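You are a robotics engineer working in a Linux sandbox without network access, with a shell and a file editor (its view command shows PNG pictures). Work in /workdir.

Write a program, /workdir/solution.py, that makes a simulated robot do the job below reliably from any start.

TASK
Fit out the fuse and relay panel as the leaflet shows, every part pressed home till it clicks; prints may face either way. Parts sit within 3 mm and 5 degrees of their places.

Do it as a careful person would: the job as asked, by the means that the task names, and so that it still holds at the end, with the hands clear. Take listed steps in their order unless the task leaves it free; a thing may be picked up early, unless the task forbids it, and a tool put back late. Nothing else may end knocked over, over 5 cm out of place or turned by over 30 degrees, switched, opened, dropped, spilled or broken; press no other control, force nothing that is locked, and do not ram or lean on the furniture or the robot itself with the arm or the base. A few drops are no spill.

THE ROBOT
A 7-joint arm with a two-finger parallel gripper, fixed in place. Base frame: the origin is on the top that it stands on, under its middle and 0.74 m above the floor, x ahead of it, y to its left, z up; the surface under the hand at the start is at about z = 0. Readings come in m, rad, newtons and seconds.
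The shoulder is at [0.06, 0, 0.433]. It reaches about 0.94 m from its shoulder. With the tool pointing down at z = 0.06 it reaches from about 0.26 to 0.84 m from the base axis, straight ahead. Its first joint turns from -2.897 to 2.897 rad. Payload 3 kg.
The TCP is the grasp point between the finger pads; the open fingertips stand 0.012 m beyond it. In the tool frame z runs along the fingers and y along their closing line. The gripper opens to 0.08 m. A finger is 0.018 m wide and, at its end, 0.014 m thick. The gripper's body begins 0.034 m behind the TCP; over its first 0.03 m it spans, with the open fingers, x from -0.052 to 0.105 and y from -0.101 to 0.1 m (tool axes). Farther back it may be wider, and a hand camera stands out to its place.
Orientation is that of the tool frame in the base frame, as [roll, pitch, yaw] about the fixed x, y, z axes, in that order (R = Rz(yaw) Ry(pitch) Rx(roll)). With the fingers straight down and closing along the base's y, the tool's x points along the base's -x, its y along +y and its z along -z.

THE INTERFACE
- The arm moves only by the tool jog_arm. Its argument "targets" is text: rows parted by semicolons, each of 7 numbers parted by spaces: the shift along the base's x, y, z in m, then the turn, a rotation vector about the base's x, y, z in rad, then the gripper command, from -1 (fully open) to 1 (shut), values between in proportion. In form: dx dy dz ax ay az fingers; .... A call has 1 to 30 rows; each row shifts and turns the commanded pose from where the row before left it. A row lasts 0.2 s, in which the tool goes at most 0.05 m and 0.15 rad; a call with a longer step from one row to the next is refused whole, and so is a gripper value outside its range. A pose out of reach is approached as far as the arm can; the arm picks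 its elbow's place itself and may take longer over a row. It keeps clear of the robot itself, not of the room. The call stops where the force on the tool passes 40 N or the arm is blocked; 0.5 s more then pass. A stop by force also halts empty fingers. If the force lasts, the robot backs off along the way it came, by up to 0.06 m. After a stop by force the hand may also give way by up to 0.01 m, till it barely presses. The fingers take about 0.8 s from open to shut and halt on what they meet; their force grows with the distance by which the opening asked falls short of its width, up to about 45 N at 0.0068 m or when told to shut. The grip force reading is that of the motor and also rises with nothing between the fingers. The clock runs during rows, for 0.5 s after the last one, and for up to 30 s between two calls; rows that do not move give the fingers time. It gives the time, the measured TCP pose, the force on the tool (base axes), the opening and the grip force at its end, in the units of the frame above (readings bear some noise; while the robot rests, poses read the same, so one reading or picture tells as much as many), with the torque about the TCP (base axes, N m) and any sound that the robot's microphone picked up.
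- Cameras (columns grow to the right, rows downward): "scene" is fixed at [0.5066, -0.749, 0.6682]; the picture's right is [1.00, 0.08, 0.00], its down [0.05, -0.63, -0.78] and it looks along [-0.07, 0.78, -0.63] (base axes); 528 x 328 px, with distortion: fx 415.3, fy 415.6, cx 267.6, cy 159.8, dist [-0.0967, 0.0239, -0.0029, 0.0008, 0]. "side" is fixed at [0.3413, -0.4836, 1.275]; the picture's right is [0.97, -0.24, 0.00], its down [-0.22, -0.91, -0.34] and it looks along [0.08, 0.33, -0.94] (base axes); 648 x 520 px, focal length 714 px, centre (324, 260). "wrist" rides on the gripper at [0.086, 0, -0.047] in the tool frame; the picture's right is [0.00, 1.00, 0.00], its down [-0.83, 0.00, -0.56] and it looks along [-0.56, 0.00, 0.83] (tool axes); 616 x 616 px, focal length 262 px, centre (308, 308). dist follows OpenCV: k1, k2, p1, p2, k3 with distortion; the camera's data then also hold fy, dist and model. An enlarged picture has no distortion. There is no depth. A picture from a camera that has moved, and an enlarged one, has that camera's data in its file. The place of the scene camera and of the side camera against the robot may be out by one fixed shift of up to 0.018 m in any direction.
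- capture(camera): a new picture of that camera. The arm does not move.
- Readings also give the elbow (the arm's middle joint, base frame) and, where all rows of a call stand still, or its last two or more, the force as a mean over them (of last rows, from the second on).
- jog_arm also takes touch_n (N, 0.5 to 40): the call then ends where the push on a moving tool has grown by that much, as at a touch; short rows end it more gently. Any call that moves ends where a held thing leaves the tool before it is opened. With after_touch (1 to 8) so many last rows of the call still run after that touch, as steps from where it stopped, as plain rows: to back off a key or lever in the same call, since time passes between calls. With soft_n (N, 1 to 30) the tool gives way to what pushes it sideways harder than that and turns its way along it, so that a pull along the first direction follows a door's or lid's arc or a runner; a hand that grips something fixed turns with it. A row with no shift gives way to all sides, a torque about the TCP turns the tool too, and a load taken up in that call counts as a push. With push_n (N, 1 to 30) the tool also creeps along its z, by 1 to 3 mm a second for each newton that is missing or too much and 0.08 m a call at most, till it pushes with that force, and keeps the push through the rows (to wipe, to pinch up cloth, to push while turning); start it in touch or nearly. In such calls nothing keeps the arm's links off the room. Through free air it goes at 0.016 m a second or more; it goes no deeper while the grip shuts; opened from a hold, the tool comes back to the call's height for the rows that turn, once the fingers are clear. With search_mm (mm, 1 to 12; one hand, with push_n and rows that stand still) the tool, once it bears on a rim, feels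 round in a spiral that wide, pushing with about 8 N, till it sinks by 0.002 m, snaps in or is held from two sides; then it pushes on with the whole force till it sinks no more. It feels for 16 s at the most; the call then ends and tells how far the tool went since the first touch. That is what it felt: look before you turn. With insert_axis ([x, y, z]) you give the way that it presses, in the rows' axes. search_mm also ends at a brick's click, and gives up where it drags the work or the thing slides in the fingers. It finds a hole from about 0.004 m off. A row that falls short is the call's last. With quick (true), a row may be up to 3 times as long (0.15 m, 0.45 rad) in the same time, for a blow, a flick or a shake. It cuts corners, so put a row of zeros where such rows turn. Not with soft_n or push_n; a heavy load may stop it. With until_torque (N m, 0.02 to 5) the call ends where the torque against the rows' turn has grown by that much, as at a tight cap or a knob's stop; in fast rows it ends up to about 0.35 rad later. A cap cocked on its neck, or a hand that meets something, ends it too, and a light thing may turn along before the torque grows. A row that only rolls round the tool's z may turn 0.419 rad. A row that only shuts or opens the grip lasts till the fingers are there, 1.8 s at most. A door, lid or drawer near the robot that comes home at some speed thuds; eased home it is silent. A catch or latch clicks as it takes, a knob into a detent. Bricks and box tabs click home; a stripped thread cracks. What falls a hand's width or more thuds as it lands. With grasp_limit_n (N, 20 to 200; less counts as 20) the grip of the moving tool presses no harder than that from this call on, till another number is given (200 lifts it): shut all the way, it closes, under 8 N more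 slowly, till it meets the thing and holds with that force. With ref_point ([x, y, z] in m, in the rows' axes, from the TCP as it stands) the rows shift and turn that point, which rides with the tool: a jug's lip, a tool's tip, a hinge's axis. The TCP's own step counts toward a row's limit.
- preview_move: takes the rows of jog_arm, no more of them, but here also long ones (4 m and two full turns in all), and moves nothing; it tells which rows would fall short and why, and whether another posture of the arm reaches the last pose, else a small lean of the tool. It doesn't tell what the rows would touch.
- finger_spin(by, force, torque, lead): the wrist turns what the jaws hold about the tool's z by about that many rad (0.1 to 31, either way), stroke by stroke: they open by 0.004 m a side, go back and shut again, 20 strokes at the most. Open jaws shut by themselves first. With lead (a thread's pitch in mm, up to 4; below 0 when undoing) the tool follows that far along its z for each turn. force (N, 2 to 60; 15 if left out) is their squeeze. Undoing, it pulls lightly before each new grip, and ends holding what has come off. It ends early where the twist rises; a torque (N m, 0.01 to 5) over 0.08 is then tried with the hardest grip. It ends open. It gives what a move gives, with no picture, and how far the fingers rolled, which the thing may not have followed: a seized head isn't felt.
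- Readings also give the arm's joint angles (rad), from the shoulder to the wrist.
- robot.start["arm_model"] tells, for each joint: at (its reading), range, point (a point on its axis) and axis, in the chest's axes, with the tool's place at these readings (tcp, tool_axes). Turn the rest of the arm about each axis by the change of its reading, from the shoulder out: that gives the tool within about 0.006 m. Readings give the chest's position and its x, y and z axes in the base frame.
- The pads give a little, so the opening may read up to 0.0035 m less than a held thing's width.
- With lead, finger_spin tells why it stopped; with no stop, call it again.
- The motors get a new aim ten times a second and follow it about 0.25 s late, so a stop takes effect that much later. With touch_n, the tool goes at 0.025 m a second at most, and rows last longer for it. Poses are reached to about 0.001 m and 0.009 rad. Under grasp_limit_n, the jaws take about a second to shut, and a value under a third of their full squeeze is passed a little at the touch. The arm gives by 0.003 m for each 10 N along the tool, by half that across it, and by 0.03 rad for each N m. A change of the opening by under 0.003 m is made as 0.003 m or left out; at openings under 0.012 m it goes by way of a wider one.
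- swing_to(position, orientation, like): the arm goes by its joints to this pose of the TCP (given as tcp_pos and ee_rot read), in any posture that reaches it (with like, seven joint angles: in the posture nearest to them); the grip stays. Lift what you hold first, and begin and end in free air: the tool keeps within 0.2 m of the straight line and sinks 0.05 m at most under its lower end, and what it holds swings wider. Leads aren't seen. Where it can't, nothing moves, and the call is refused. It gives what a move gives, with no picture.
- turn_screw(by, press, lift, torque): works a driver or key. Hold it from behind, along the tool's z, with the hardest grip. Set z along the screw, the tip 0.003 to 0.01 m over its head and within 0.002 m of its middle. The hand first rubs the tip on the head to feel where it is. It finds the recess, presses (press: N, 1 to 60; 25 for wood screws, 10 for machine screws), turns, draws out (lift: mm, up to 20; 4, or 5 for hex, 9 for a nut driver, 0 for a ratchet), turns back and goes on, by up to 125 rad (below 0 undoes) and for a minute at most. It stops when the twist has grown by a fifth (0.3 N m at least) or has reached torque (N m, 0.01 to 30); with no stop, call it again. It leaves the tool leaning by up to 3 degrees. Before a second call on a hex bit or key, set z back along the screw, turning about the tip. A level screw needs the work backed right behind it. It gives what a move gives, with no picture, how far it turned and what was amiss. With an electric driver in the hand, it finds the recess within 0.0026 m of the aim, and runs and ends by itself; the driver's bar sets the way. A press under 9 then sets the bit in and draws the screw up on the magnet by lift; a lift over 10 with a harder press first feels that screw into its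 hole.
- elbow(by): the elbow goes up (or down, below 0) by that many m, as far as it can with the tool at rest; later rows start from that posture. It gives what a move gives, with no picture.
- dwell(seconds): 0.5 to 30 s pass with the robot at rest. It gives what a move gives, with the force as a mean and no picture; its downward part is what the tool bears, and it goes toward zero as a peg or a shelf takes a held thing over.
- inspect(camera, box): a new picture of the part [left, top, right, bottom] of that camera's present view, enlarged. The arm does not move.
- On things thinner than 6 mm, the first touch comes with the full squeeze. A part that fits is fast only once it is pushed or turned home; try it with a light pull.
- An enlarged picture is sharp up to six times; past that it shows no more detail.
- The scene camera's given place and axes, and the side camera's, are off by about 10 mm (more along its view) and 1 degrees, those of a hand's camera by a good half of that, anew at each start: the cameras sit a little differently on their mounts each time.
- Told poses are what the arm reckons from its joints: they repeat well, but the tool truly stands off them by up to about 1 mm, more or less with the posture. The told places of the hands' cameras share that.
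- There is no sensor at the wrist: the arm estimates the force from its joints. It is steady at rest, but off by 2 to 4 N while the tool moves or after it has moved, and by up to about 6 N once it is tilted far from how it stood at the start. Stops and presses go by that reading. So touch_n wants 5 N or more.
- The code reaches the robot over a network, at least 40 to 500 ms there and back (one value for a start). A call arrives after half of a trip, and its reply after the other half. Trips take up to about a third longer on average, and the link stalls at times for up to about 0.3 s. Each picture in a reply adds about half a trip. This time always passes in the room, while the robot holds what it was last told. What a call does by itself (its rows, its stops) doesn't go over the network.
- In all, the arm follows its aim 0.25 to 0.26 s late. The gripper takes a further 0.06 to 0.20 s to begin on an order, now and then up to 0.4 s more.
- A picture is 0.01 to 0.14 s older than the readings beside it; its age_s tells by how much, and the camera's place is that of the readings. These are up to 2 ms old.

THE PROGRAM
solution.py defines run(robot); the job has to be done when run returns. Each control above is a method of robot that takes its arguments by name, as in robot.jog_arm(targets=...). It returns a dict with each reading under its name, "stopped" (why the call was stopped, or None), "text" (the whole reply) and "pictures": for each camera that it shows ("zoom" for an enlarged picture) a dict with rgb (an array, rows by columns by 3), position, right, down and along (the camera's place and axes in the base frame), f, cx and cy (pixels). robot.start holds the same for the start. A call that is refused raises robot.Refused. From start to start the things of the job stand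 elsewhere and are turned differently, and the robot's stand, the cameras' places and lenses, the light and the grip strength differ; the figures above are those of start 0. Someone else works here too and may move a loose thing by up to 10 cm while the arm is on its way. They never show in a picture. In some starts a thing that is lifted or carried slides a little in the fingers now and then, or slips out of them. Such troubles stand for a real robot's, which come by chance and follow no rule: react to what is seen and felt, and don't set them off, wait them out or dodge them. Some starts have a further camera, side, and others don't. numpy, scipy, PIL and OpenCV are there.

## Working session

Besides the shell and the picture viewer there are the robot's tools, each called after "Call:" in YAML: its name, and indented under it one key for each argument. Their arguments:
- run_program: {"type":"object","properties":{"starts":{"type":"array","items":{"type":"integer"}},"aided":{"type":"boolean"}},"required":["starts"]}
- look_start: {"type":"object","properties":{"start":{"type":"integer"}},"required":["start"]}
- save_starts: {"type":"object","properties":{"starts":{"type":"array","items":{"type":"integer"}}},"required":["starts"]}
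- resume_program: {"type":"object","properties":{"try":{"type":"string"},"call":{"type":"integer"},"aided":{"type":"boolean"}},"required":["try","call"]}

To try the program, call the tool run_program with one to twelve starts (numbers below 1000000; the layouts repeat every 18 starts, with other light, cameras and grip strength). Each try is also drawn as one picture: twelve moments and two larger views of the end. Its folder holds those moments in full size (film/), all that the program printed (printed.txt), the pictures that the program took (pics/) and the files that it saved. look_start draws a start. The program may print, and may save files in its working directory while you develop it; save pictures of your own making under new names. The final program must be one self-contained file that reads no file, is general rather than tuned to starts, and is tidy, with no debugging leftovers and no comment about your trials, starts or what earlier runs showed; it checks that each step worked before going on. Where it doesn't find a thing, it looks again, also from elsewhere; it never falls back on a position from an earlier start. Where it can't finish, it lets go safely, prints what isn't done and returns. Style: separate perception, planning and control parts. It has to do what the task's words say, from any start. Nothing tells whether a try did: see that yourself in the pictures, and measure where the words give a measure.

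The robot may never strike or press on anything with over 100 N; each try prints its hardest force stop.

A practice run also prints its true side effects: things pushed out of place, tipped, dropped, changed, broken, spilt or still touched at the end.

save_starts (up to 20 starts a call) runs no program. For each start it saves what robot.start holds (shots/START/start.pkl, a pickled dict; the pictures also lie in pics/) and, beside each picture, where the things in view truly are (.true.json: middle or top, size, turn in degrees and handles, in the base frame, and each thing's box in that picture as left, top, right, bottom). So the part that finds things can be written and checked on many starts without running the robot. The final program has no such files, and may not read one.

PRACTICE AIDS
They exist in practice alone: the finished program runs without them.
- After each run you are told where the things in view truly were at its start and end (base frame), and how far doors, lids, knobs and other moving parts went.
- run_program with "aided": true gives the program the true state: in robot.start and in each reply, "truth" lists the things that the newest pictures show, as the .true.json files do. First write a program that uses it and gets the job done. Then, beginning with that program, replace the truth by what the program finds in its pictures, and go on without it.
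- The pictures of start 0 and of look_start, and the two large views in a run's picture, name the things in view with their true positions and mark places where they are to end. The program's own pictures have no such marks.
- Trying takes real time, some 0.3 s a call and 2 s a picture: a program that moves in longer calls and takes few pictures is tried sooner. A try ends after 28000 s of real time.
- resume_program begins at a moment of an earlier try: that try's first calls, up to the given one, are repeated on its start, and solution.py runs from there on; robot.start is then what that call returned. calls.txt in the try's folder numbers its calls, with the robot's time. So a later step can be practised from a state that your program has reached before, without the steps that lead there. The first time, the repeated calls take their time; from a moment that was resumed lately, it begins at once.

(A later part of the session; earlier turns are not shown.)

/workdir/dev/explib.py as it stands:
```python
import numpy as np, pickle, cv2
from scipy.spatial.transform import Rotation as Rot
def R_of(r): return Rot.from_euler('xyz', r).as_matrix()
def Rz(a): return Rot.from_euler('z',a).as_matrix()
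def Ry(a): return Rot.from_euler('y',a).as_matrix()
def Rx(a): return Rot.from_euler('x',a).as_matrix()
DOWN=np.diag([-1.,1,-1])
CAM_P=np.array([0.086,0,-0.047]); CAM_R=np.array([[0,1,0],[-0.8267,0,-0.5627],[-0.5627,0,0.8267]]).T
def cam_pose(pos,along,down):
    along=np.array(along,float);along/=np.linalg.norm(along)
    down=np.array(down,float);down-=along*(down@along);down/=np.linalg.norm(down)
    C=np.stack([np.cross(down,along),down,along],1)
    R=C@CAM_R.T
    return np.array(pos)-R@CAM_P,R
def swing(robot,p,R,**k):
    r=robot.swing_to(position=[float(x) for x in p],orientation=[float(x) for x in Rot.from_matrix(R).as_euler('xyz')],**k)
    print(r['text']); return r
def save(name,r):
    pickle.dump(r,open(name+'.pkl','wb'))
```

View /workdir/pics/a.png

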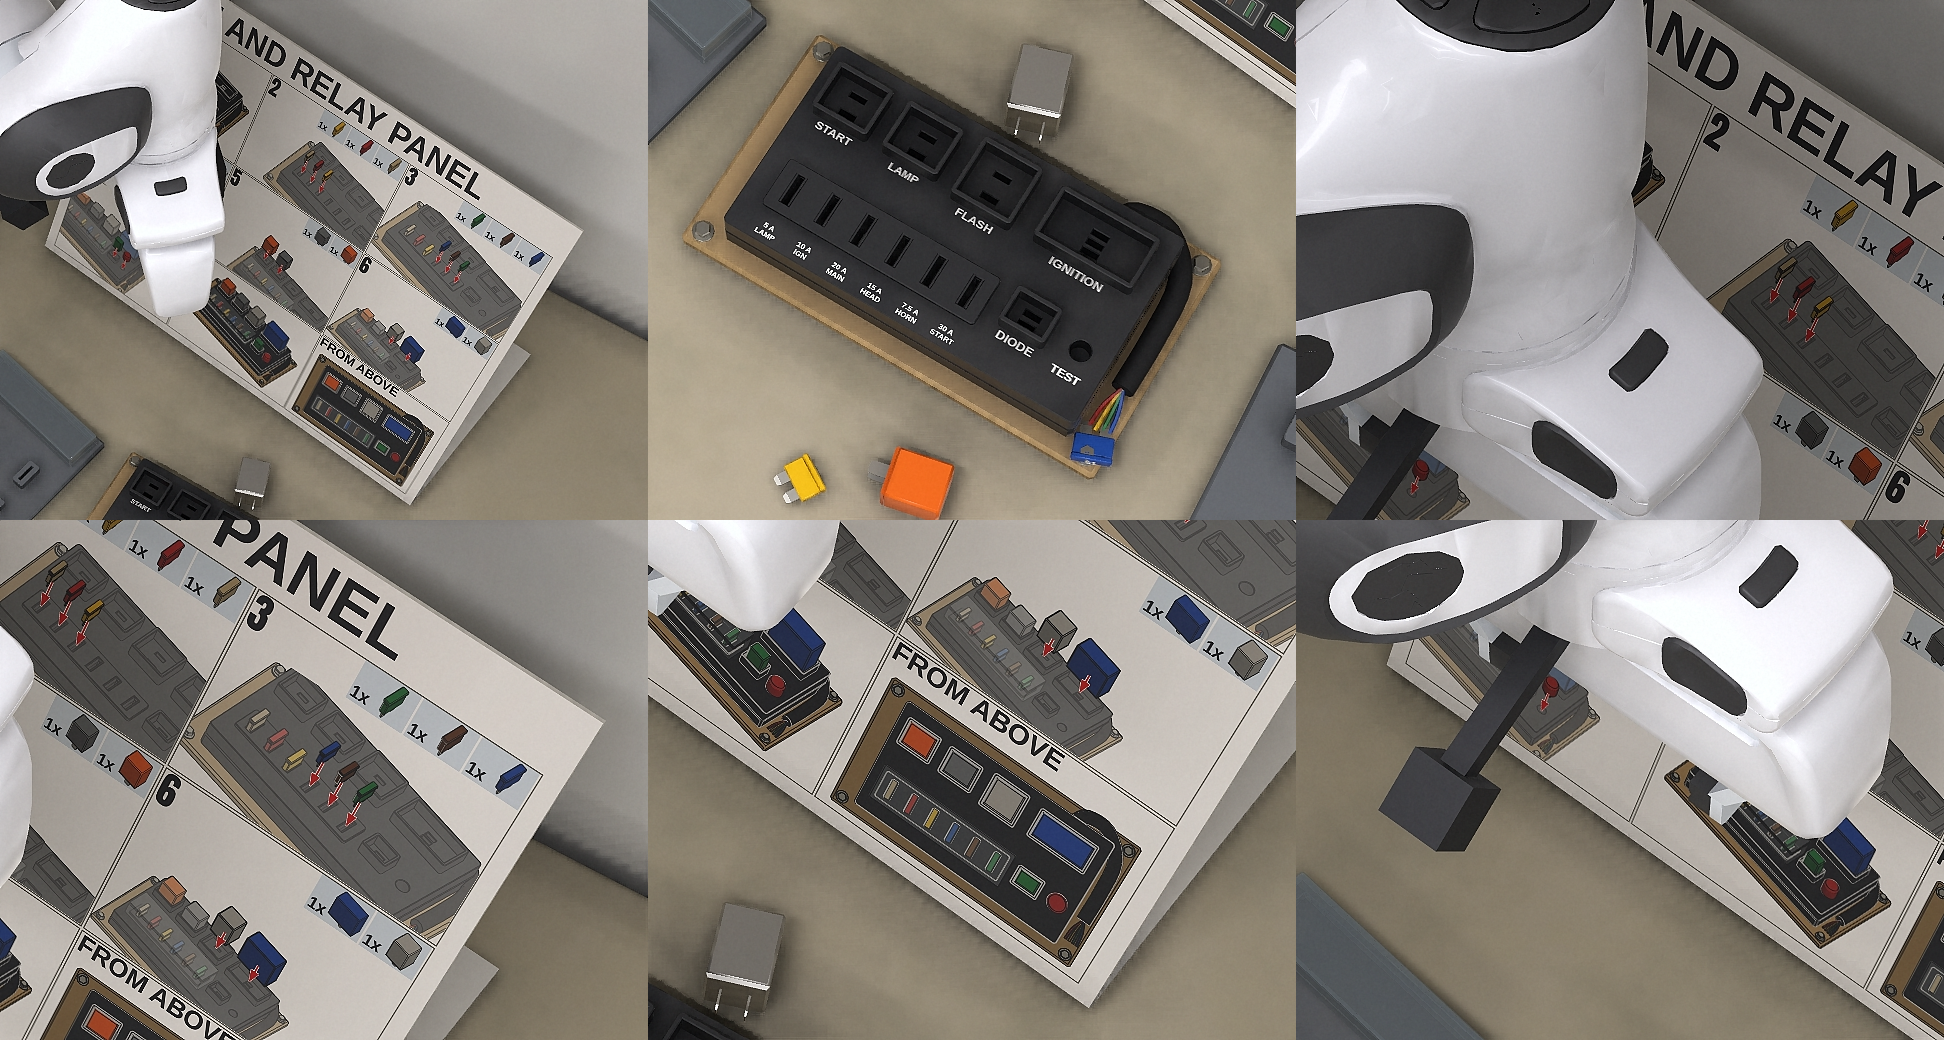

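View /workdir/pics/b.png

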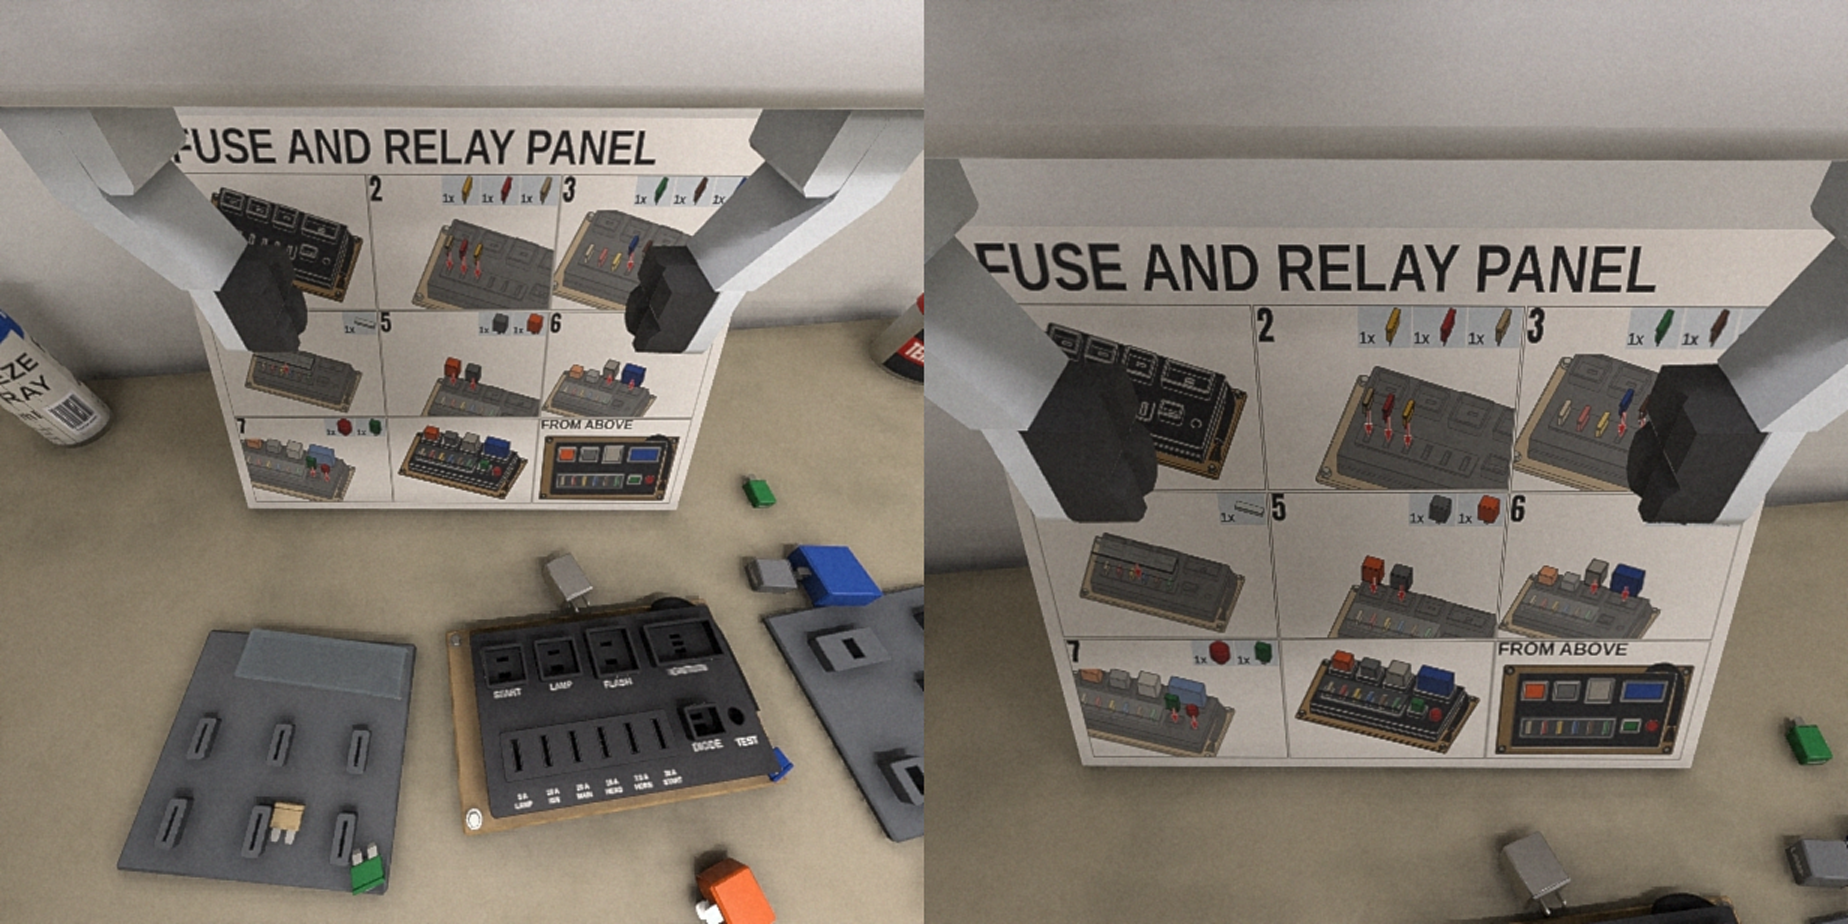

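```bash
cd /workdir; cat >> dev/explib.py <<'E'
def proj(c,P):
    d=np.asarray(P)-c['position']; z=d@c['along']
    x,y=d@c['right']/z,d@c['down']/z
    if 'dist' in c:
        k1,k2,p1,p2,k3=c['dist']; r2=x*x+y*y; g=1+k1*r2+k2*r2*r2+k3*r2**3
        x,y=x*g+2*p1*x*y+p2*(r2+2*x*x),y*g+p1*(r2+2*y*y)+2*p2*x*y
    return np.stack([c['f']*x+c['cx'],c.get('fy',c['f'])*y+c['cy']],-1)
def zoom_at(robot,cam,P,half):
    c=robot.start['pictures'][cam]; u,v=proj(c,P); H,W=c['rgb'].shape[:2]
    hw=half*W/H
    u=np.clip(u,hw,W-hw); v=np.clip(v,half,H-half)
    return robot.inspect(camera=cam,box=[int(u-hw),int(v-half),int(u+hw),int(v+half)])
def rows(dp,dr,g,n):
    return ';'.join([' '.join('%.6f'%x for x in list(np.array(dp)/n)+list(np.array(dr)/n)+[g])]*n)
def brief(r): return {k:r.get(k) for k in ('t','tcp_pos','ee_rot','ft_force','ft_torque','grip_width','stopped')}
E
cat dev/explib.py > solution.py; cat >> solution.py <<'E'
def run(robot):
    P=np.array([0.45,-0.2,0.25])
    c=robot.start['pictures']['scene']
    v=P-c['position']; v/=np.linalg.norm(v)
    # hand seen along its y
    y=v; z=np.array([0,0,-1.]); z-=y*(z@y); z/=np.linalg.norm(z); R=np.stack([np.cross(y,z),y,z],1)
    r=swing(robot,P,R)
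    zoom_at(robot,'scene',P-R[:,2]*0.06,70)
    zoom_at(robot,'scene',P-R[:,2]*0.01,28)
    r=swing(robot,P,R@Rz(np.pi/2))
    zoom_at(robot,'scene',P-R[:,2]*0.06,70)
    zoom_at(robot,'scene',P-R[:,2]*0.01,28)
    robot.jog_arm(targets='0 0 0 0 0 0 1')
    zoom_at(robot,'scene',P-R[:,2]*0.01,28)
    robot.inspect(camera='wrist',box=[205,300,411,506])
    # tilt tests, fingers pointing to the base (camera up)
    for tilt in (0,30,45,55,62,68,74,80):
        R=Ry(np.radians(tilt))@DOWN
        try:
            r=swing(robot,[0.42,-0.34,0.07],Rz(-0.6)@R)
        except robot.Refused as e:
            print('refused',tilt,e); continue
        r=robot.jog_arm(targets=rows([0,0,-0.07],[0,0,0],1,14),touch_n=6)
        print('TILT',tilt,r['text'])
        if tilt>=62: zoom_at(robot,'scene',np.array(r['tcp_pos'])+[0.06,-0.03,0.03],70)
        robot.jog_arm(targets=rows([0,0,0.08],[0,0,0],1,4))
E
```

```text
(no output)
```

Call:
run_program:
  starts: [0]

```text
start 0: the program ran to its end; ended at 65 s after 34 calls; force stops 0; side effects: none; picture: runs/004_start0/film.png
truly, at the start (base frame, m): five amp fuse middle [0.329, 0.08, 0.01], turned -148.0 degrees; ten amp fuse middle [0.342, -0.192, 0.002], turned -68.0 degrees; twenty amp fuse middle [0.421, -0.141, 0.002], turned -166.0 degrees; fifteen amp fuse middle [0.556, -0.157, 0.01], turned 66.0 degrees; seven and a half amp fuse middle [0.325, -0.041, 0.002], turned 162.0 degrees; thirty amp fuse middle [0.346, 0.025, 0.01], turned 56.0 degrees; starter relay middle [0.469, -0.155, 0.01], turned 57.0 degrees; lamp relay middle [0.694, -0.126, 0.01], turned -146.0 degrees; flasher unit middle [0.574, 0.013, 0.013], turned 63.0 degrees; ignition unit middle [0.719, -0.157, 0.015], turned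 36.0 degrees; diode block middle [0.779, -0.089, 0.007], turned -49.0 degrees; test port bung middle [0.554, -0.268, 0.009], turned 1.0 degrees; fuse cover middle [0.406, 0.129, 0.018], turned 121.0 degrees; leaflet middle [0.654, 0.191, 0.133], turned -52.0 degrees; fuse parts board middle [0.354, 0.116, 0.009], turned -56.0 degrees; freeze spray can middle [0.396, 0.537, 0.103], turned -37.0 degrees
truly, at the end (base frame, m): five amp fuse middle [0.329, 0.08, 0.01], turned -148.0 degrees; ten amp fuse middle [0.342, -0.192, 0.002], turned -68.0 degrees; twenty amp fuse middle [0.421, -0.141, 0.002], turned -166.0 degrees; fifteen amp fuse middle [0.556, -0.157, 0.01], turned 66.0 degrees; seven and a half amp fuse middle [0.325, -0.041, 0.002], turned 162.0 degrees; thirty amp fuse middle [0.346, 0.025, 0.01], turned 56.0 degrees; starter relay middle [0.469, -0.155, 0.01], turned 57.0 degrees; lamp relay middle [0.694, -0.126, 0.01], turned -146.0 degrees; flasher unit middle [0.574, 0.013, 0.013], turned 63.0 degrees; ignition unit middle [0.719, -0.157, 0.015], turned 36.0 degrees; diode block middle [0.779, -0.089, 0.007], turned -49.0 degrees; test port bung middle [0.554, -0.268, 0.009], turned 1.0 degrees; fuse cover middle [0.406, 0.129, 0.018], turned 121.0 degrees; relay parts board middle [0.671, -0.238, 0.01], turned -42.0 degrees
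: [0.4204, -0.3404, 0.0247]
ee_rot: [-3.14, -1.077, 2.539]
ft_force: [0.1, 0.2, 1.7]
ft_torque: [0.08, -0.26, 0.21]
grip_width: 0.0
finger_force: 32.9
joint angles: [-0.628, 1.286, -0.12, 1.171, 0.0, 1.759, -0.129]
elbow: [0.318, -0.2, 0.4432]
joints allow a turn about the tool's z of: [2.443, -3.84]
chest position: [-0.0, -0.0, 0.4333]
chest axes: [[1.0, 0.0, 0.0], [0.0, 1.0, 0.0], [0.0, 0.0, 1.0]]
stopped in row 11: the force on the tool changed by as much as was asked; the commanded pose now lies on the row's line, as far along as the tool got
t: 52.9
tcp_pos: [0.4205, -0.3402, 0.07]
ee_rot: [-3.133, -1.185, 2.534]
ft_force: [1.0, -1.1, 0.1]
ft_torque: [0.13, -0.11, 0.24]
grip_width: 0.0
finger_force: 32.0
joint angles: [-0.621, 1.274, -0.129, 1.107, -0.012, 1.944, -0.138]
elbow: [0.3191, -0.1989, 0.4471]
chest position: [-0.0, -0.0, 0.4333]
chest axes: [[1.0, 0.0, 0.0], [0.0, 1.0, 0.0], [0.0, 0.0, 1.0]]
TILT 68 t: 55.7
tcp_pos: [0.4199, -0.3401, 0.0316]
ee_rot: [-3.134, -1.185, 2.536]
ft_force: [1.9, -0.9, 0.6]
ft_torque: [0.07, -0.05, 0.24]
grip_width: 0.0
finger_force: 32.5
joint angles: [-0.632, 1.389, -0.126, 0.993, -0.005, 1.943, -0.134]
elbow: [0.317, -0.2011, 0.41]
joints allow a turn about the tool's z of: [2.443, -3.84]
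chest position: [-0.0, -0.0, 0.4333]
chest axes: [[1.0, 0.0, 0.0], [0.0, 1.0, 0.0], [0.0, 0.0, 1.0]]
stopped in row 10: the force on the tool changed by as much as was asked; the commanded pose now lies on the row's line, as far along as the tool got
t: 59.8
tcp_pos: [0.4196, -0.34, 0.0698]
ee_rot: [3.129, -1.29, 2.555]
ft_force: [1.9, -0.7, 0.2]
ft_torque: [0.31, -0.19, 0.38]
grip_width: 0.0
finger_force: 33.0
joint angles: [-0.67, 1.401, -0.061, 0.899, -0.073, 2.126, -0.122]
elbow: [0.312, -0.206, 0.4049]
chest position: [-0.0, -0.0, 0.4333]
chest axes: [[1.0, 0.0, 0.0], [0.0, 1.0, 0.0], [0.0, 0.0, 1.0]]
TILT 74 t: 62.4
tcp_pos: [0.4205, -0.3405, 0.0374]
ee_rot: [3.133, -1.285, 2.553]
ft_force: [2.2, -1.1, 1.9]
ft_torque: [0.03, -0.24, 0.31]
grip_width: 0.0
finger_force: 33.1
joint angles: [-0.674, 1.539, -0.063, 0.723, -0.068, 2.157, -0.122]
elbow: [0.3058, -0.2031, 0.3609]
joints allow a turn about the tool's z of: [2.443, -3.665]
chest position: [-0.0, -0.0, 0.4333]
chest axes: [[1.0, 0.0, 0.0], [0.0, 1.0, 0.0], [0.0, 0.0, 1.0]]
stopped in row 8: the force on the tool changed by as much as was asked; the commanded pose now lies on the row's line, as far along as the tool got
refused 80 it found no way there; nothing moved
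```

```bash
cd /workdir; grep -A1 TILT runs/004_start0/printed.txt; ls runs/004_start0/pics | grep png; cat > dev/mont.py <<'E'
import cv2,numpy as np,sys
def mont(files,out,cols=3,size=None):
    a=[cv2.imread(f) if isinstance(f,str) else f for f in files]
    if size: a=[cv2.resize(x,None,fx=size/max(x.shape[:2]),fy=size/max(x.shape[:2]),interpolation=cv2.INTER_AREA) for x in a]
    H=max(x.shape[0] for x in a);W=max(x.shape[1] for x in a)
    rows=(len(a)+cols-1)//cols
    M=np.zeros((rows*H,cols*W,3),np.uint8)
    for i,x in enumerate(a):
        x=x.copy()
        if isinstance(files[i],str): cv2.putText(x,files[i].split('/')[-1][:-4],(3,14),0,0.5,(0,0,255),1)
        M[i//cols*H:i//cols*H+x.shape[0],i%cols*W:i%cols*W+x.shape[1]]=x
    cv2.imwrite(out,M)
if __name__=='__main__':
    mont(sys.argv[4:],sys.argv[1],int(sys.argv[2]),int(sys.argv[3]) or None)
E
python3 dev/mont.py pics/a.png 3 0 runs/004_start0/pics/*zoom.png
```

```text
TILT 0 t: 21.8
tcp_pos: [0.4204, -0.3399, 0.0124]
--
TILT 30 t: 28.9
tcp_pos: [0.4197, -0.3395, 0.0154]
--
TILT 45 t: 35.7
tcp_pos: [0.4197, -0.3394, 0.015]
--
TILT 55 t: 42.5
tcp_pos: [0.4204, -0.3404, 0.0168]
--
TILT 62 t: 48.8
tcp_pos: [0.4204, -0.3404, 0.0247]
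--
TILT 68 t: 55.7
tcp_pos: [0.4199, -0.3401, 0.0316]
--
TILT 74 t: 62.4
tcp_pos: [0.4205, -0.3405, 0.0374]
000_scene.png
000_side.png
000_wrist.png
002_zoom.png
003_zoom.png
006_zoom.png
007_zoom.png
009_zoom.png
010_zoom.png
031_zoom.png
036_zoom.png
041_zoom.png
```

View /workdir/pics/a.png

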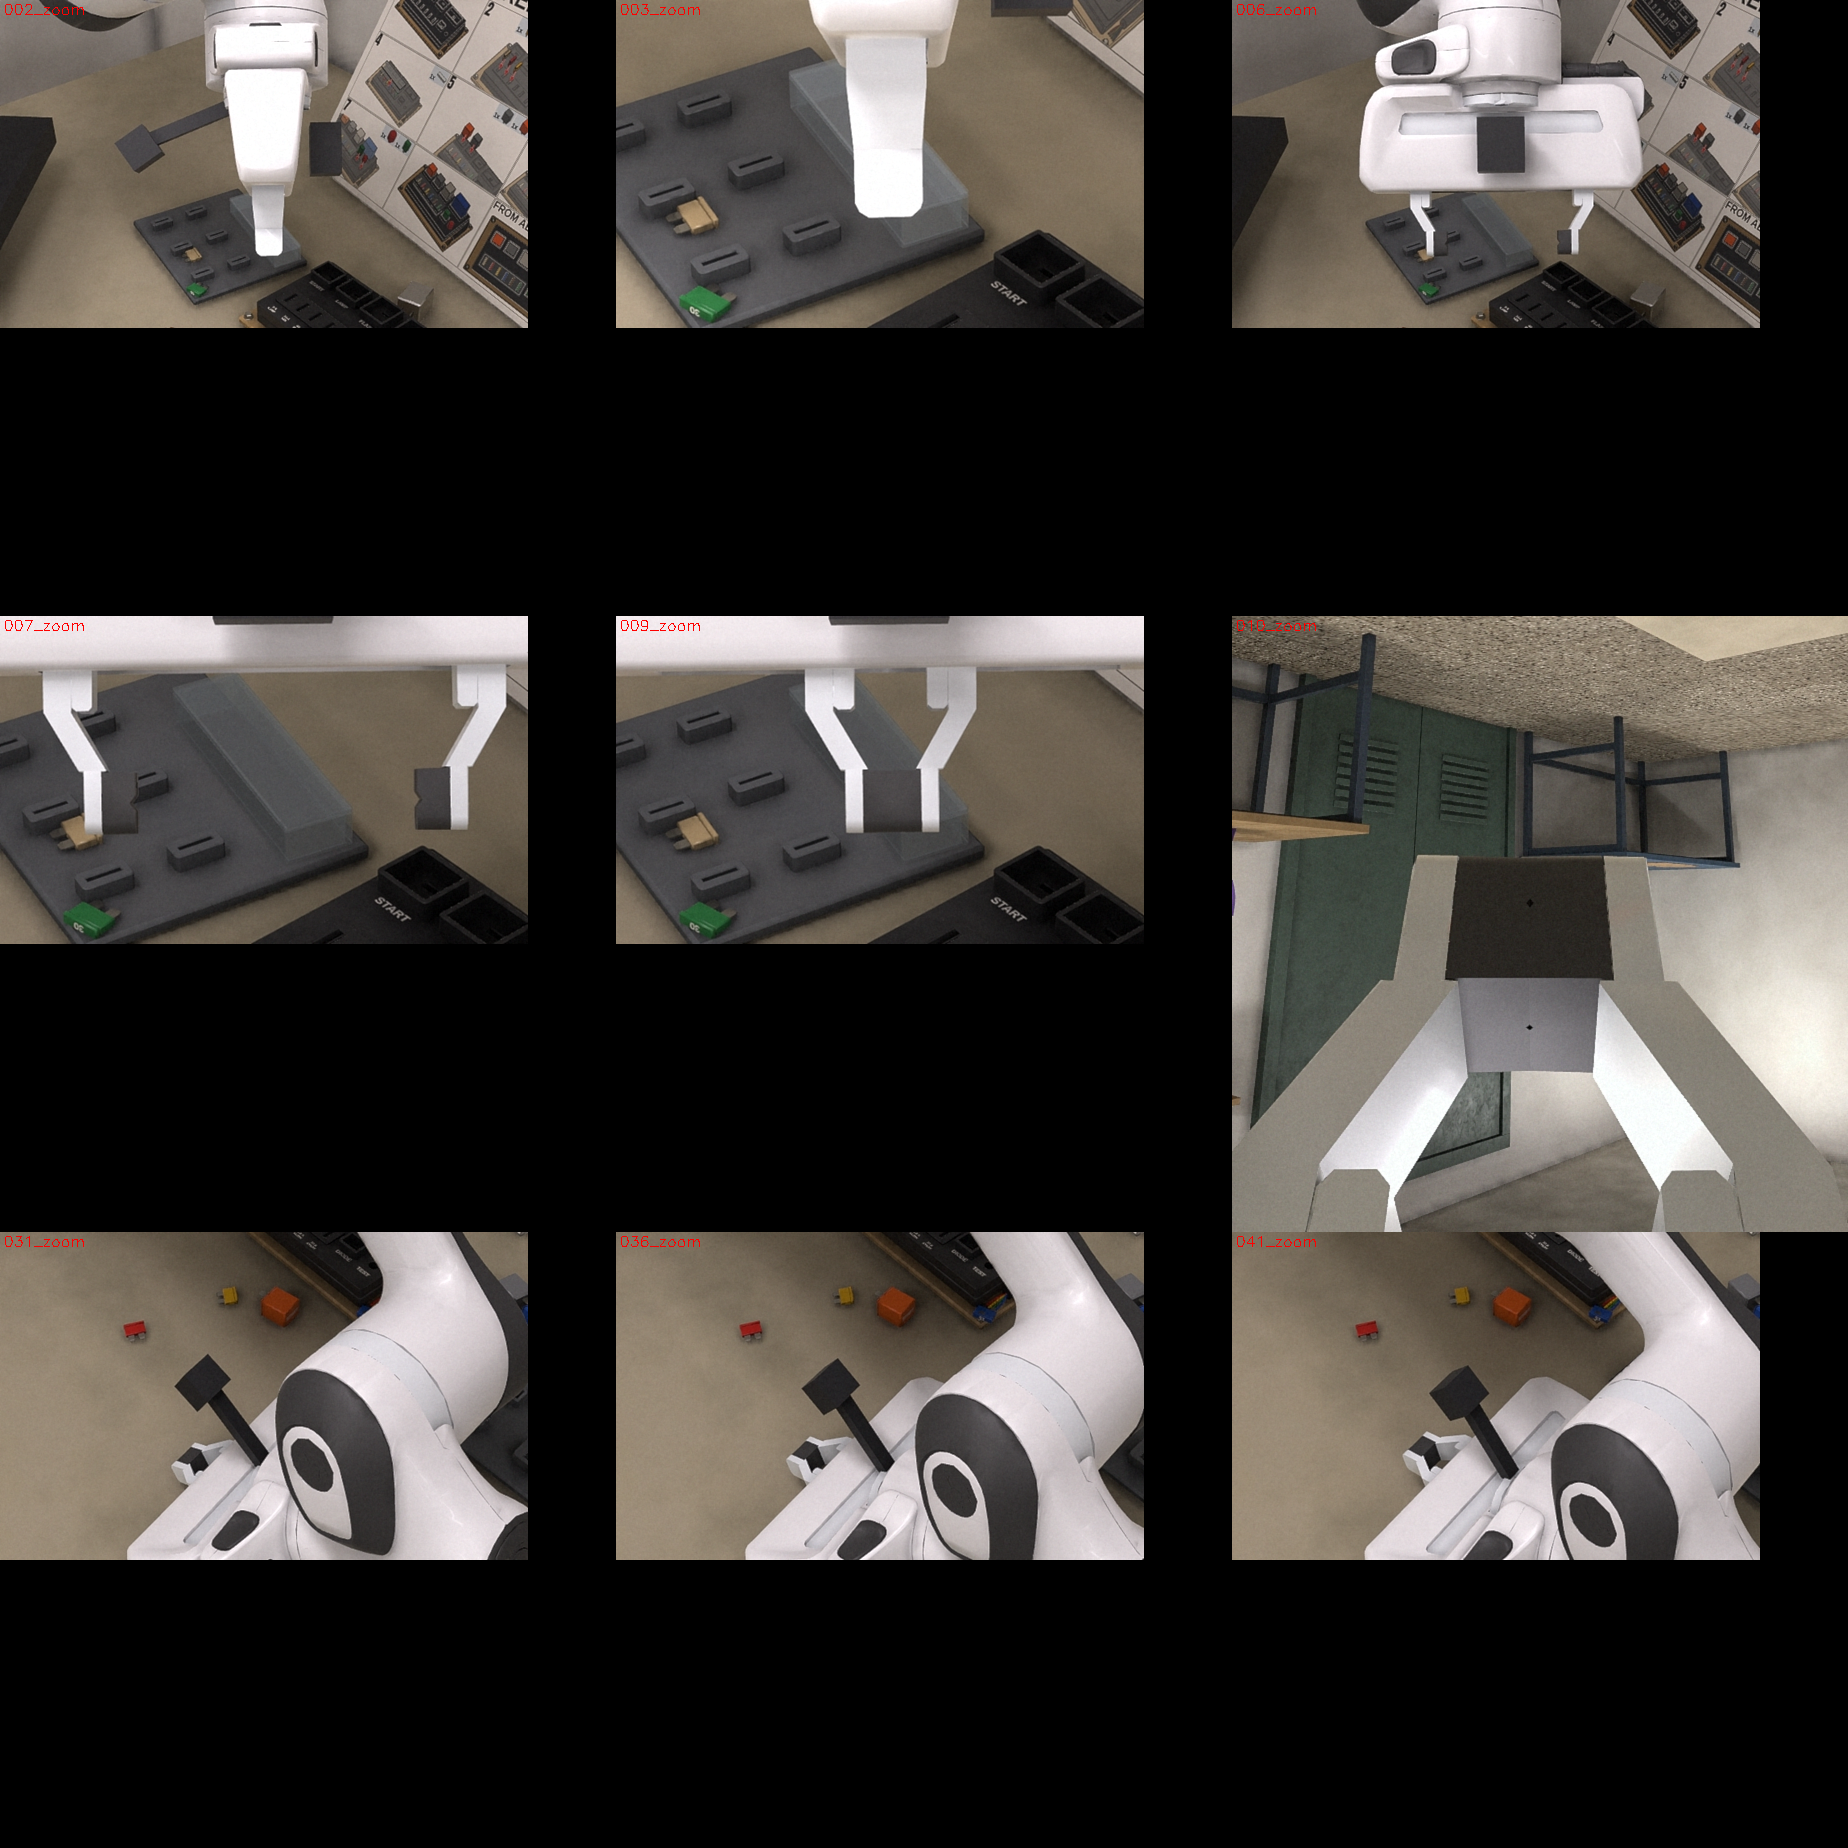

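```bash
cd /workdir; python3 - <<'E'
import pickle,numpy as np
for s in range(18):
    d=pickle.load(open(f'shots/{s}/start.pkl','rb'))
    m=d['arm_model']; w=d['pictures']['wrist']; sc=d['pictures']['scene']; si=d['pictures']['side']
    print(s,d['chest position'],m['point'][0],'w',w['f'],w['cx'],w['rgb'].shape[:2],'dist' in w,'sc',sc['position'],sc['f'],sc['rgb'].shape[:2],'si',si['position'],si['f'])
E
python3 dev/mont.py pics/a.png 4 0 shots/{0,1,2,3,4,5,8,10,11,14,15,17}/pics/000_scene.png
```

```text
0 [-0.0, -0.0, 0.4333] [0.06, 0.0, 0.0] w 262.0 308.0 (616, 616) False sc [ 0.5066 -0.749   0.6682] 415.3 (328, 528) si [ 0.3413 -0.4836  1.275 ] 714.3
1 [-0.0, 0.0001, 0.4331] [0.06, 0.0, 0.0] w 262.0 308.0 (616, 616) False sc [ 0.8276 -0.0996  0.7187] 402.0 (328, 528) si [0.2933 0.092  0.9577] 608.3
2 [0.0001, -0.0001, 0.4331] [0.06, 0.0, 0.0] w 262.0 308.0 (616, 616) False sc [0.6601 0.7863 0.6844] 401.6 (328, 528) si [0.2533 0.2451 0.9802] 635.4
3 [-0.0001, -0.0, 0.433] [0.06, 0.0, 0.0] w 262.0 308.0 (616, 616) False sc [ 1.183  -0.1268  0.6422] 345.4 (328, 528) si [0.5179 0.028  1.0719] 674.8
4 [-0.0001, 0.0, 0.4329] [0.06, 0.0, 0.0] w 262.0 308.0 (616, 616) False sc [1.0002 0.2897 0.8799] 335.5 (328, 528) si [0.5989 0.5789 1.2943] 714.3
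5 [-0.0001, 0.0, 0.433] [0.06, 0.0, 0.0] w 262.0 308.0 (616, 616) False sc [ 1.0494 -0.2667  0.7023] 415.3 (328, 528) si [0.4121 0.2011 1.0687] 714.3
6 [-0.0001, 0.0, 0.4329] [0.06, 0.0, 0.0] w 262.0 308.0 (616, 616) False sc [ 0.4464 -0.8058  0.6782] 366.9 (328, 528) si [ 0.3395 -0.4452  1.3333] 714.3
7 [-0.0002, -0.0, 0.433] [0.06, 0.0, 0.0] w 262.0 308.0 (616, 616) False sc [ 1.1091 -0.0147  0.7513] 334.2 (328, 528) si [ 0.5229 -0.1209  0.9792] 553.6
8 [-0.0, -0.0001, 0.4332] [0.06, 0.0, 0.0] w 262.0 308.0 (616, 616) False sc [-0.2079 -1.0603  0.6245] 379.9 (328, 528) si [-0.0449 -0.4672  1.0157] 531.3
9 [0.0, -0.0002, 0.4331] [0.06, 0.0, 0.0] w 262.0 308.0 (616, 616) False sc [ 0.4056 -0.7262  0.8205] 372.9 (328, 528) si [ 0.1144 -0.3884  1.3326] 714.3
10 [0.0, 0.0002, 0.433] [0.06, 0.0, 0.0] w 262.0 308.0 (616, 616) False sc [ 0.1856 -0.275   0.6618] 415.3 (328, 528) si [0.846  0.3433 0.9294] 618.7
11 [0.0, 0.0001, 0.4332] [0.06, 0.0, 0.0] w 262.0 308.0 (616, 616) False sc [ 0.9584 -0.0839  0.8217] 410.5 (328, 528) si [0.6368 0.3126 1.3471] 714.3
12 [-0.0001, 0.0001, 0.433] [0.06, 0.0, 0.0] w 262.0 308.0 (616, 616) False sc [-0.1517 -0.9939  0.595 ] 347.9 (328, 528) si [ 0.034  -0.3054  1.0134] 571.7
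13 [-0.0001, -0.0, 0.4329] [0.06, 0.0, 0.0] w 262.0 308.0 (616, 616) False sc [ 0.8903 -0.0286  0.8982] 358.4 (328, 528) si [0.3221 0.0035 1.0305] 589.2
14 [0.0, 0.0001, 0.4332] [0.06, 0.0, 0.0] w 262.0 308.0 (616, 616) False sc [-0.1121 -1.0108  0.7134] 374.9 (328, 528) si [-0.1228 -0.3632  0.9894] 618.5
15 [-0.0, 0.0001, 0.4331] [0.06, 0.0, 0.0] w 262.0 308.0 (616, 616) False sc [0.6851 0.8974 0.8165] 380.0 (328, 528) si [0.2804 0.5205 1.0127] 531.5
16 [0.0, -0.0001, 0.4328] [0.06, 0.0, 0.0] w 262.0 308.0 (616, 616) False sc [ 1.0579 -0.2941  0.7466] 413.1 (328, 528) si [ 0.4814 -0.1252  1.022 ] 624.7
17 [0.0, 0.0, 0.4332] [0.06, 0.0, 0.0] w 262.0 308.0 (616, 616) False sc [ 1.0683 -0.0798  0.5997] 366.5 (328, 528) si [ 0.2726 -0.0885  0.9998] 675.4
```

View /workdir/pics/a.png

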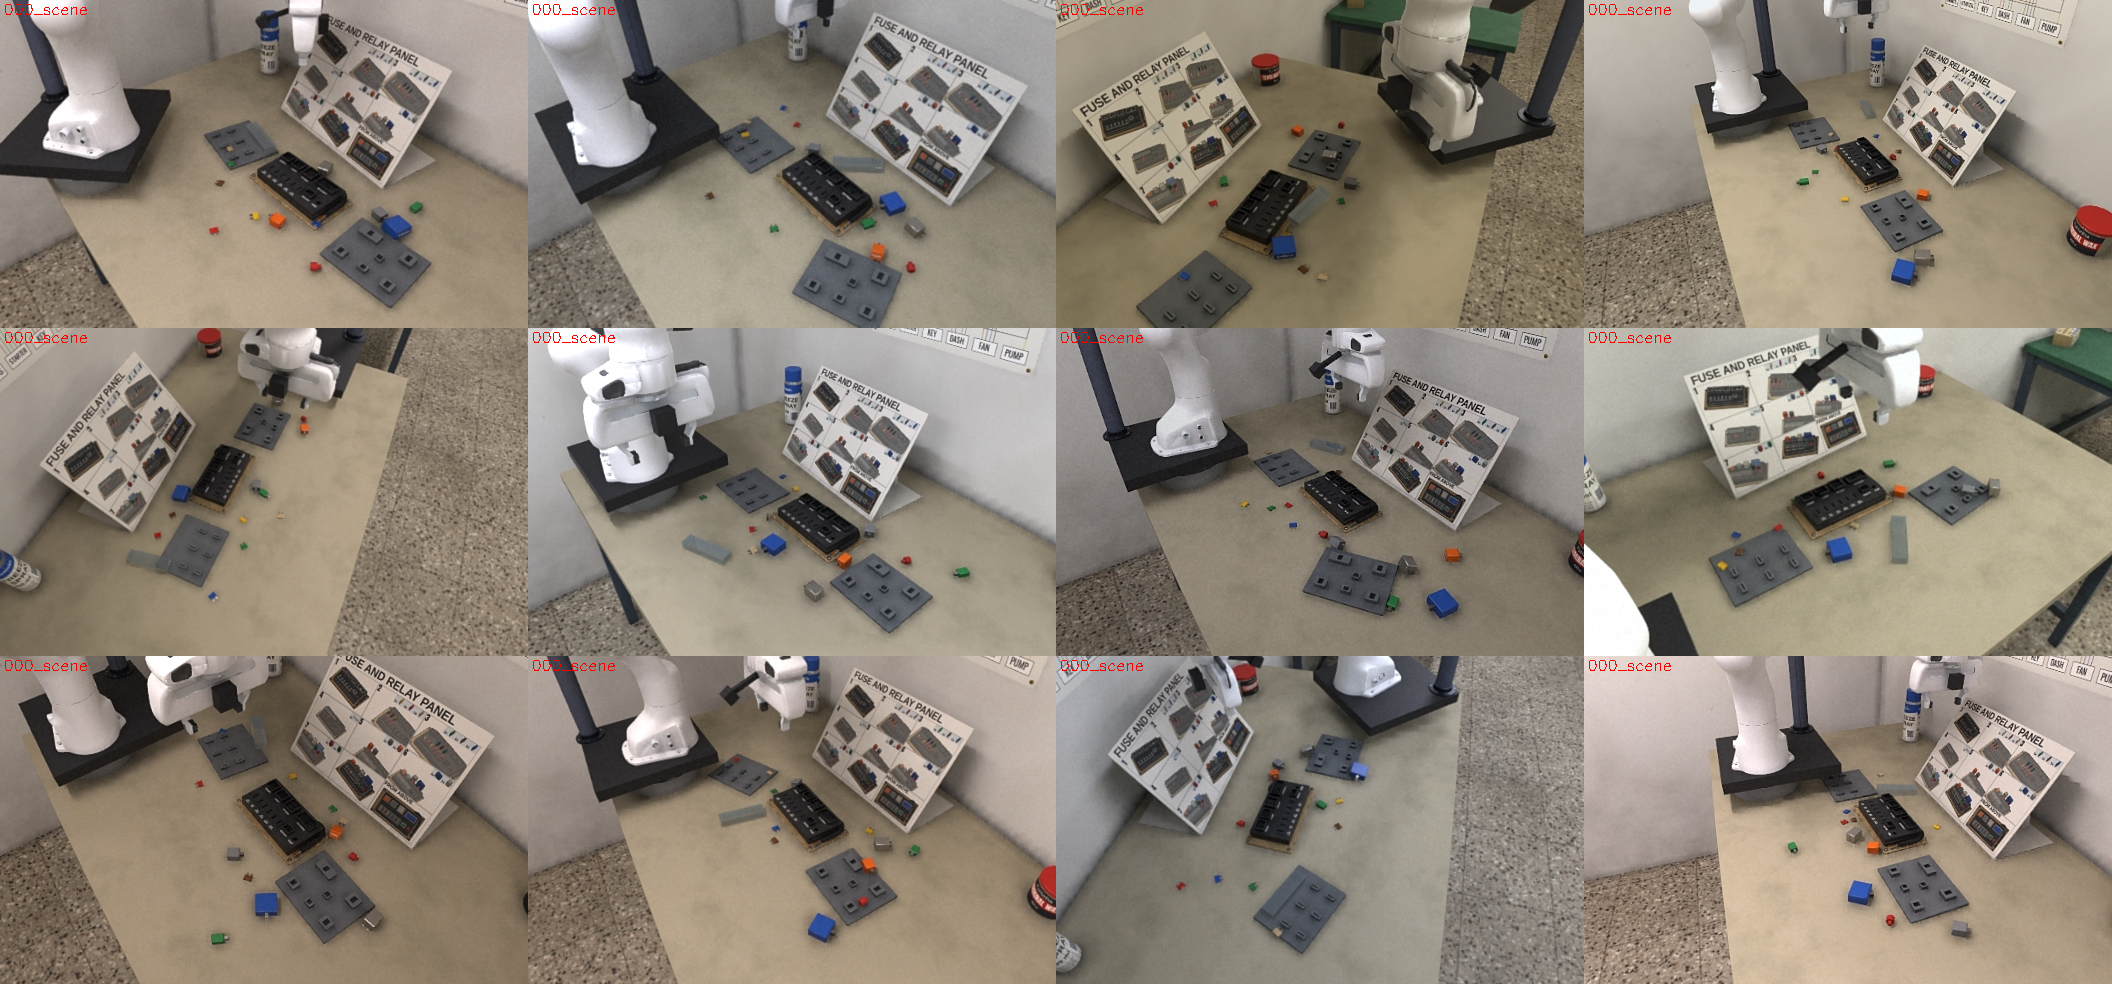

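```bash
cd /workdir; cat >> dev/explib.py <<'E'
def look(robot,target,dist,az,el_from_vert,zooms,tag):
    """camera at dist from target; it looks along horizontal azimuth az, tipped from the vertical"""
    h=np.array([np.cos(az),np.sin(az),0]); t=el_from_vert
    d=h*np.sin(t)+np.array([0,0,-np.cos(t)])
    # target appears 17 degrees above the picture's centre (clear of the fingers)
    t2=t+np.radians(14)
    a=h*np.sin(t2)+np.array([0,0,-np.cos(t2)]); dn=h*np.cos(t2)+np.array([0,0,np.sin(t2)])
    p,R=cam_pose(np.array(target)-d*dist,a,dn)
    try: r=robot.swing_to(position=[float(x) for x in p],orientation=[float(x) for x in Rot.from_matrix(R).as_euler('xyz')])
    except robot.Refused as e:
        print('refused',tag,e); return
    print(tag,brief(r))
    c=robot.capture(camera='wrist')['pictures']['wrist']
    out={'reply':{k:v for k,v in r.items() if k!='pictures'},'wrist':c,'zooms':[]}
    for P,size in zooms:
        u,v=proj(c,P); half=max(52,262*size/2/((np.array(P)-c['position'])@c['along']))
        u=np.clip(u,half,616-half);v=np.clip(v,half,616-half)
        z=robot.inspect(camera='wrist',box=[int(u-half),int(v-half),int(u+half),int(v+half)])['pictures']['zoom']
        out['zooms'].append(z)
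    save(tag,out)
E
cat dev/explib.py > solution.py; cat >> solution.py <<'E'
def run(robot):
    yaw=np.radians(-44); C=np.array([0.505,-0.058,0.03]); ex=Rz(yaw)[:,0]; ey=Rz(yaw)[:,1]
    robot.jog_arm(targets=rows([0,0,0.08],[0,0,0],-1,3))
    swing(robot,[0.45,-0.1,0.3],DOWN)
    Z=[(C,0.26),(C-0.055*ex,0.13),(C+0.055*ex,0.13)]
    for i,(az,el) in enumerate([(0,5),(90,5),(0,35),(45,35),(90,35),(-60,30),(150,25),(180,20)]):
        look(robot,C,0.2,yaw+np.radians(az),np.radians(el),Z,'panel%d'%i)
    swing(robot,[0.45,-0.1,0.25],DOWN)
    parts={'f20':[0.421,-0.141,0.002],'starter':[0.469,-0.155,0.01],'bung':[0.554,-0.268,0.009],'f15':[0.556,-0.157,0.01]}
    for n,P in parts.items():
        for i,(az,el) in enumerate([(-60,3),(20,35),(-110,35)]):
            look(robot,P,0.13 if n!='f15' else 0.15,np.radians(az),np.radians(el),[(P,0.06)],'%s_%d'%(n,i))
    for n,P,s in (('rboard',[0.671,-0.238,0.01],0.22),('ign',[0.71,-0.15,0.015],0.11),('diode',[0.779,-0.089,0.007],0.06)):
        for i,(az,el) in enumerate([(-20,5),(-70,30),(30,25)]):
            look(robot,P,0.17,np.radians(az),np.radians(el),[(P,s)],'%s_%d'%(n,i))
    swing(robot,[0.45,-0.1,0.25],DOWN)
    for n,P,s in (('flasher',[0.574,0.013,0.013],0.07),('fboard',[0.354,0.116,0.009],0.22)):
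        for i,(az,el) in enumerate([(38,8),(70,30),(10,30)]):
            look(robot,P,0.18,np.radians(az),np.radians(el),[(P,s)]+([([0.406,0.129,0.018],0.14),([0.33,0.07,0.012],0.08)] if n=='fboard' else []),'%s_%d'%(n,i))
E
```

```text
(no output)
```

Call:
run_program:
  starts: [0]

```text
start 0: the program ran to its end; ended at 159 s after 129 calls; force stops 0; side effects: none; picture: runs/005_start0/film.png
truly, at the start (base frame, m): five amp fuse middle [0.329, 0.08, 0.01], turned -148.0 degrees; ten amp fuse middle [0.342, -0.192, 0.002], turned -68.0 degrees; twenty amp fuse middle [0.421, -0.141, 0.002], turned -166.0 degrees; fifteen amp fuse middle [0.556, -0.157, 0.01], turned 66.0 degrees; seven and a half amp fuse middle [0.325, -0.041, 0.002], turned 162.0 degrees; thirty amp fuse middle [0.346, 0.025, 0.01], turned 56.0 degrees; starter relay middle [0.469, -0.155, 0.01], turned 57.0 degrees; lamp relay middle [0.694, -0.126, 0.01], turned -146.0 degrees; flasher unit middle [0.574, 0.013, 0.013], turned 63.0 degrees; ignition unit middle [0.719, -0.157, 0.015], turned 36.0 degrees; diode block middle [0.779, -0.089, 0.007], turned -49.0 degrees; test port bung middle [0.554, -0.268, 0.009], turned 1.0 degrees; fuse cover middle [0.406, 0.129, 0.018], turned 121.0 degrees; leaflet middle [0.654, 0.191, 0.133], turned -52.0 degrees; fuse parts board middle [0.354, 0.116, 0.009], turned -56.0 degrees; freeze spray can middle [0.396, 0.537, 0.103], turned -37.0 degrees
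truly, at the end (base frame, m): five amp fuse middle [0.329, 0.08, 0.01], turned -148.0 degrees; ten amp fuse middle [0.342, -0.192, 0.002], turned -68.0 degrees; twenty amp fuse middle [0.421, -0.141, 0.002], turned -166.0 degrees; fifteen amp fuse middle [0.556, -0.157, 0.01], turned 66.0 degrees; seven and a half amp fuse middle [0.325, -0.041, 0.002], turned 162.0 degrees; thirty amp fuse middle [0.346, 0.025, 0.01], turned 56.0 degrees; starter relay middle [0.469, -0.155, 0.01], turned 57.0 degrees; lamp relay middle [0.694, -0.126, 0.01], turned -146.0 degrees; flasher unit middle [0.574, 0.013, 0.013], turned 63.0 degrees; ignition unit middle [0.719, -0.157, 0.015], turned 36.0 degrees; diode block middle [0.779, -0.089, 0.007], turned -49.0 degrees; test port bung middle [0.554, -0.268, 0.009], turned 1.0 degrees; fuse cover middle [0.406, 0.129, 0.018], turned 121.0 degrees; fuse parts board middle [0.354, 0.116, 0.009], turned -56.0 degrees; leaflet middle [0.643, 0.196, 0.133], turned -54.0 degrees; freeze spray can middle [0.396, 0.537, 0.103], turned -37.0 degrees
 0.1161], 'ee_rot': [-3.136, -0.269, 2.791], 'ft_force': [0.6, -1.7, -0.1], 'ft_torque': [0.2, -0.04, 0.11], 'grip_width': 0.08, 'stopped': None}
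ign_1 {'t': 115.2, 'tcp_pos': [0.7124, -0.1576, 0.1305], 'ee_rot': [3.141, 0.168, 1.914], 'ft_force': [1.8, -2.6, -1.5], 'ft_torque': [0.24, 0.28, -0.04], 'grip_width': 0.08, 'stopped': None}
ign_2 {'t': 119.3, 'tcp_pos': [0.7256, -0.1414, 0.1295], 'ee_rot': [-3.138, 0.077, -2.618], 'ft_force': [0.2, -3.2, 0.0], 'ft_torque': [0.46, 0.1, 0.12], 'grip_width': 0.08, 'stopped': None}
refused diode_0 it found no way there; nothing moved
diode_1 {'t': 124.3, 'tcp_pos': [0.7813, -0.0966, 0.1225], 'ee_rot': [-3.14, 0.171, 1.92], 'ft_force': [0.0, -3.3, -1.0], 'ft_torque': [0.25, 0.1, 0.0], 'grip_width': 0.08, 'stopped': None}
diode_2 {'t': 128.9, 'tcp_pos': [0.7942, -0.0803, 0.1211], 'ee_rot': [-3.138, 0.084, -2.618], 'ft_force': [-0.4, -2.7, -1.3], 'ft_torque': [0.33, 0.07, -0.03], 'grip_width': 0.08, 'stopped': None}
t: 133.4
tcp_pos: [0.4494, -0.1001, 0.2503]
ee_rot: [3.142, 0.004, -3.142]
ft_force: [1.5, -1.8, -0.6]
ft_torque: [0.18, 0.11, 0.13]
grip_width: 0.08
finger_force: 0.0
joint angles: [-0.316, -0.08, 0.066, 2.721, 0.014, 0.496, -0.262]
elbow: [0.1159, -0.0118, 0.755]
chest position: [-0.0, -0.0, 0.4333]
chest axes: [[1.0, 0.0, 0.0], [0.0, 1.0, 0.0], [0.0, 0.0, 1.0]]
flasher_0 {'t': 135.9, 'tcp_pos': [0.6125, 0.0437, 0.1272], 'ee_rot': [-3.14, -0.217, -2.478], 'ft_force': [0.8, -1.3, 0.0], 'ft_torque': [0.4, 0.01, -0.01], 'grip_width': 0.08, 'stopped': None}
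flasher_1 {'t': 139.3, 'tcp_pos': [0.5747, 0.0153, 0.1368], 'ee_rot': [-3.14, 0.169, -1.92], 'ft_force': [0.8, -2.1, -0.8], 'ft_torque': [0.27, 0.0, 0.04], 'grip_width': 0.08, 'stopped': None}
flasher_2 {'t': 143.0, 'tcp_pos': [0.5764, 0.0137, 0.137], 'ee_rot': [3.142, 0.169, -2.965], 'ft_force': [0.1, -2.8, -0.3], 'ft_torque': [0.31, 0.04, 0.07], 'grip_width': 0.08, 'stopped': None}
fboard_0 {'t': 146.1, 'tcp_pos': [0.3922, 0.1465, 0.1227], 'ee_rot': [-3.139, -0.209, -2.48], 'ft_force': [1.1, -1.8, 0.6], 'ft_torque': [0.28, -0.03, -0.03], 'grip_width': 0.08, 'stopped': None}
fboard_1 {'t': 150.9, 'tcp_pos': [0.3546, 0.1189, 0.1331], 'ee_rot': [-3.138, 0.173, -1.917], 'ft_force': [0.2, -3.4, 0.4], 'ft_torque': [0.34, 0.03, 0.1], 'grip_width': 0.08, 'stopped': None}
fboard_2 {'t': 156.8, 'tcp_pos': [0.3564, 0.1165, 0.1331], 'ee_rot': [3.14, 0.173, -2.965], 'ft_force': [0.5, -3.5, 0.3], 'ft_torque': [0.42, 0.22, -0.05], 'grip_width': 0.08, 'stopped': None}
```

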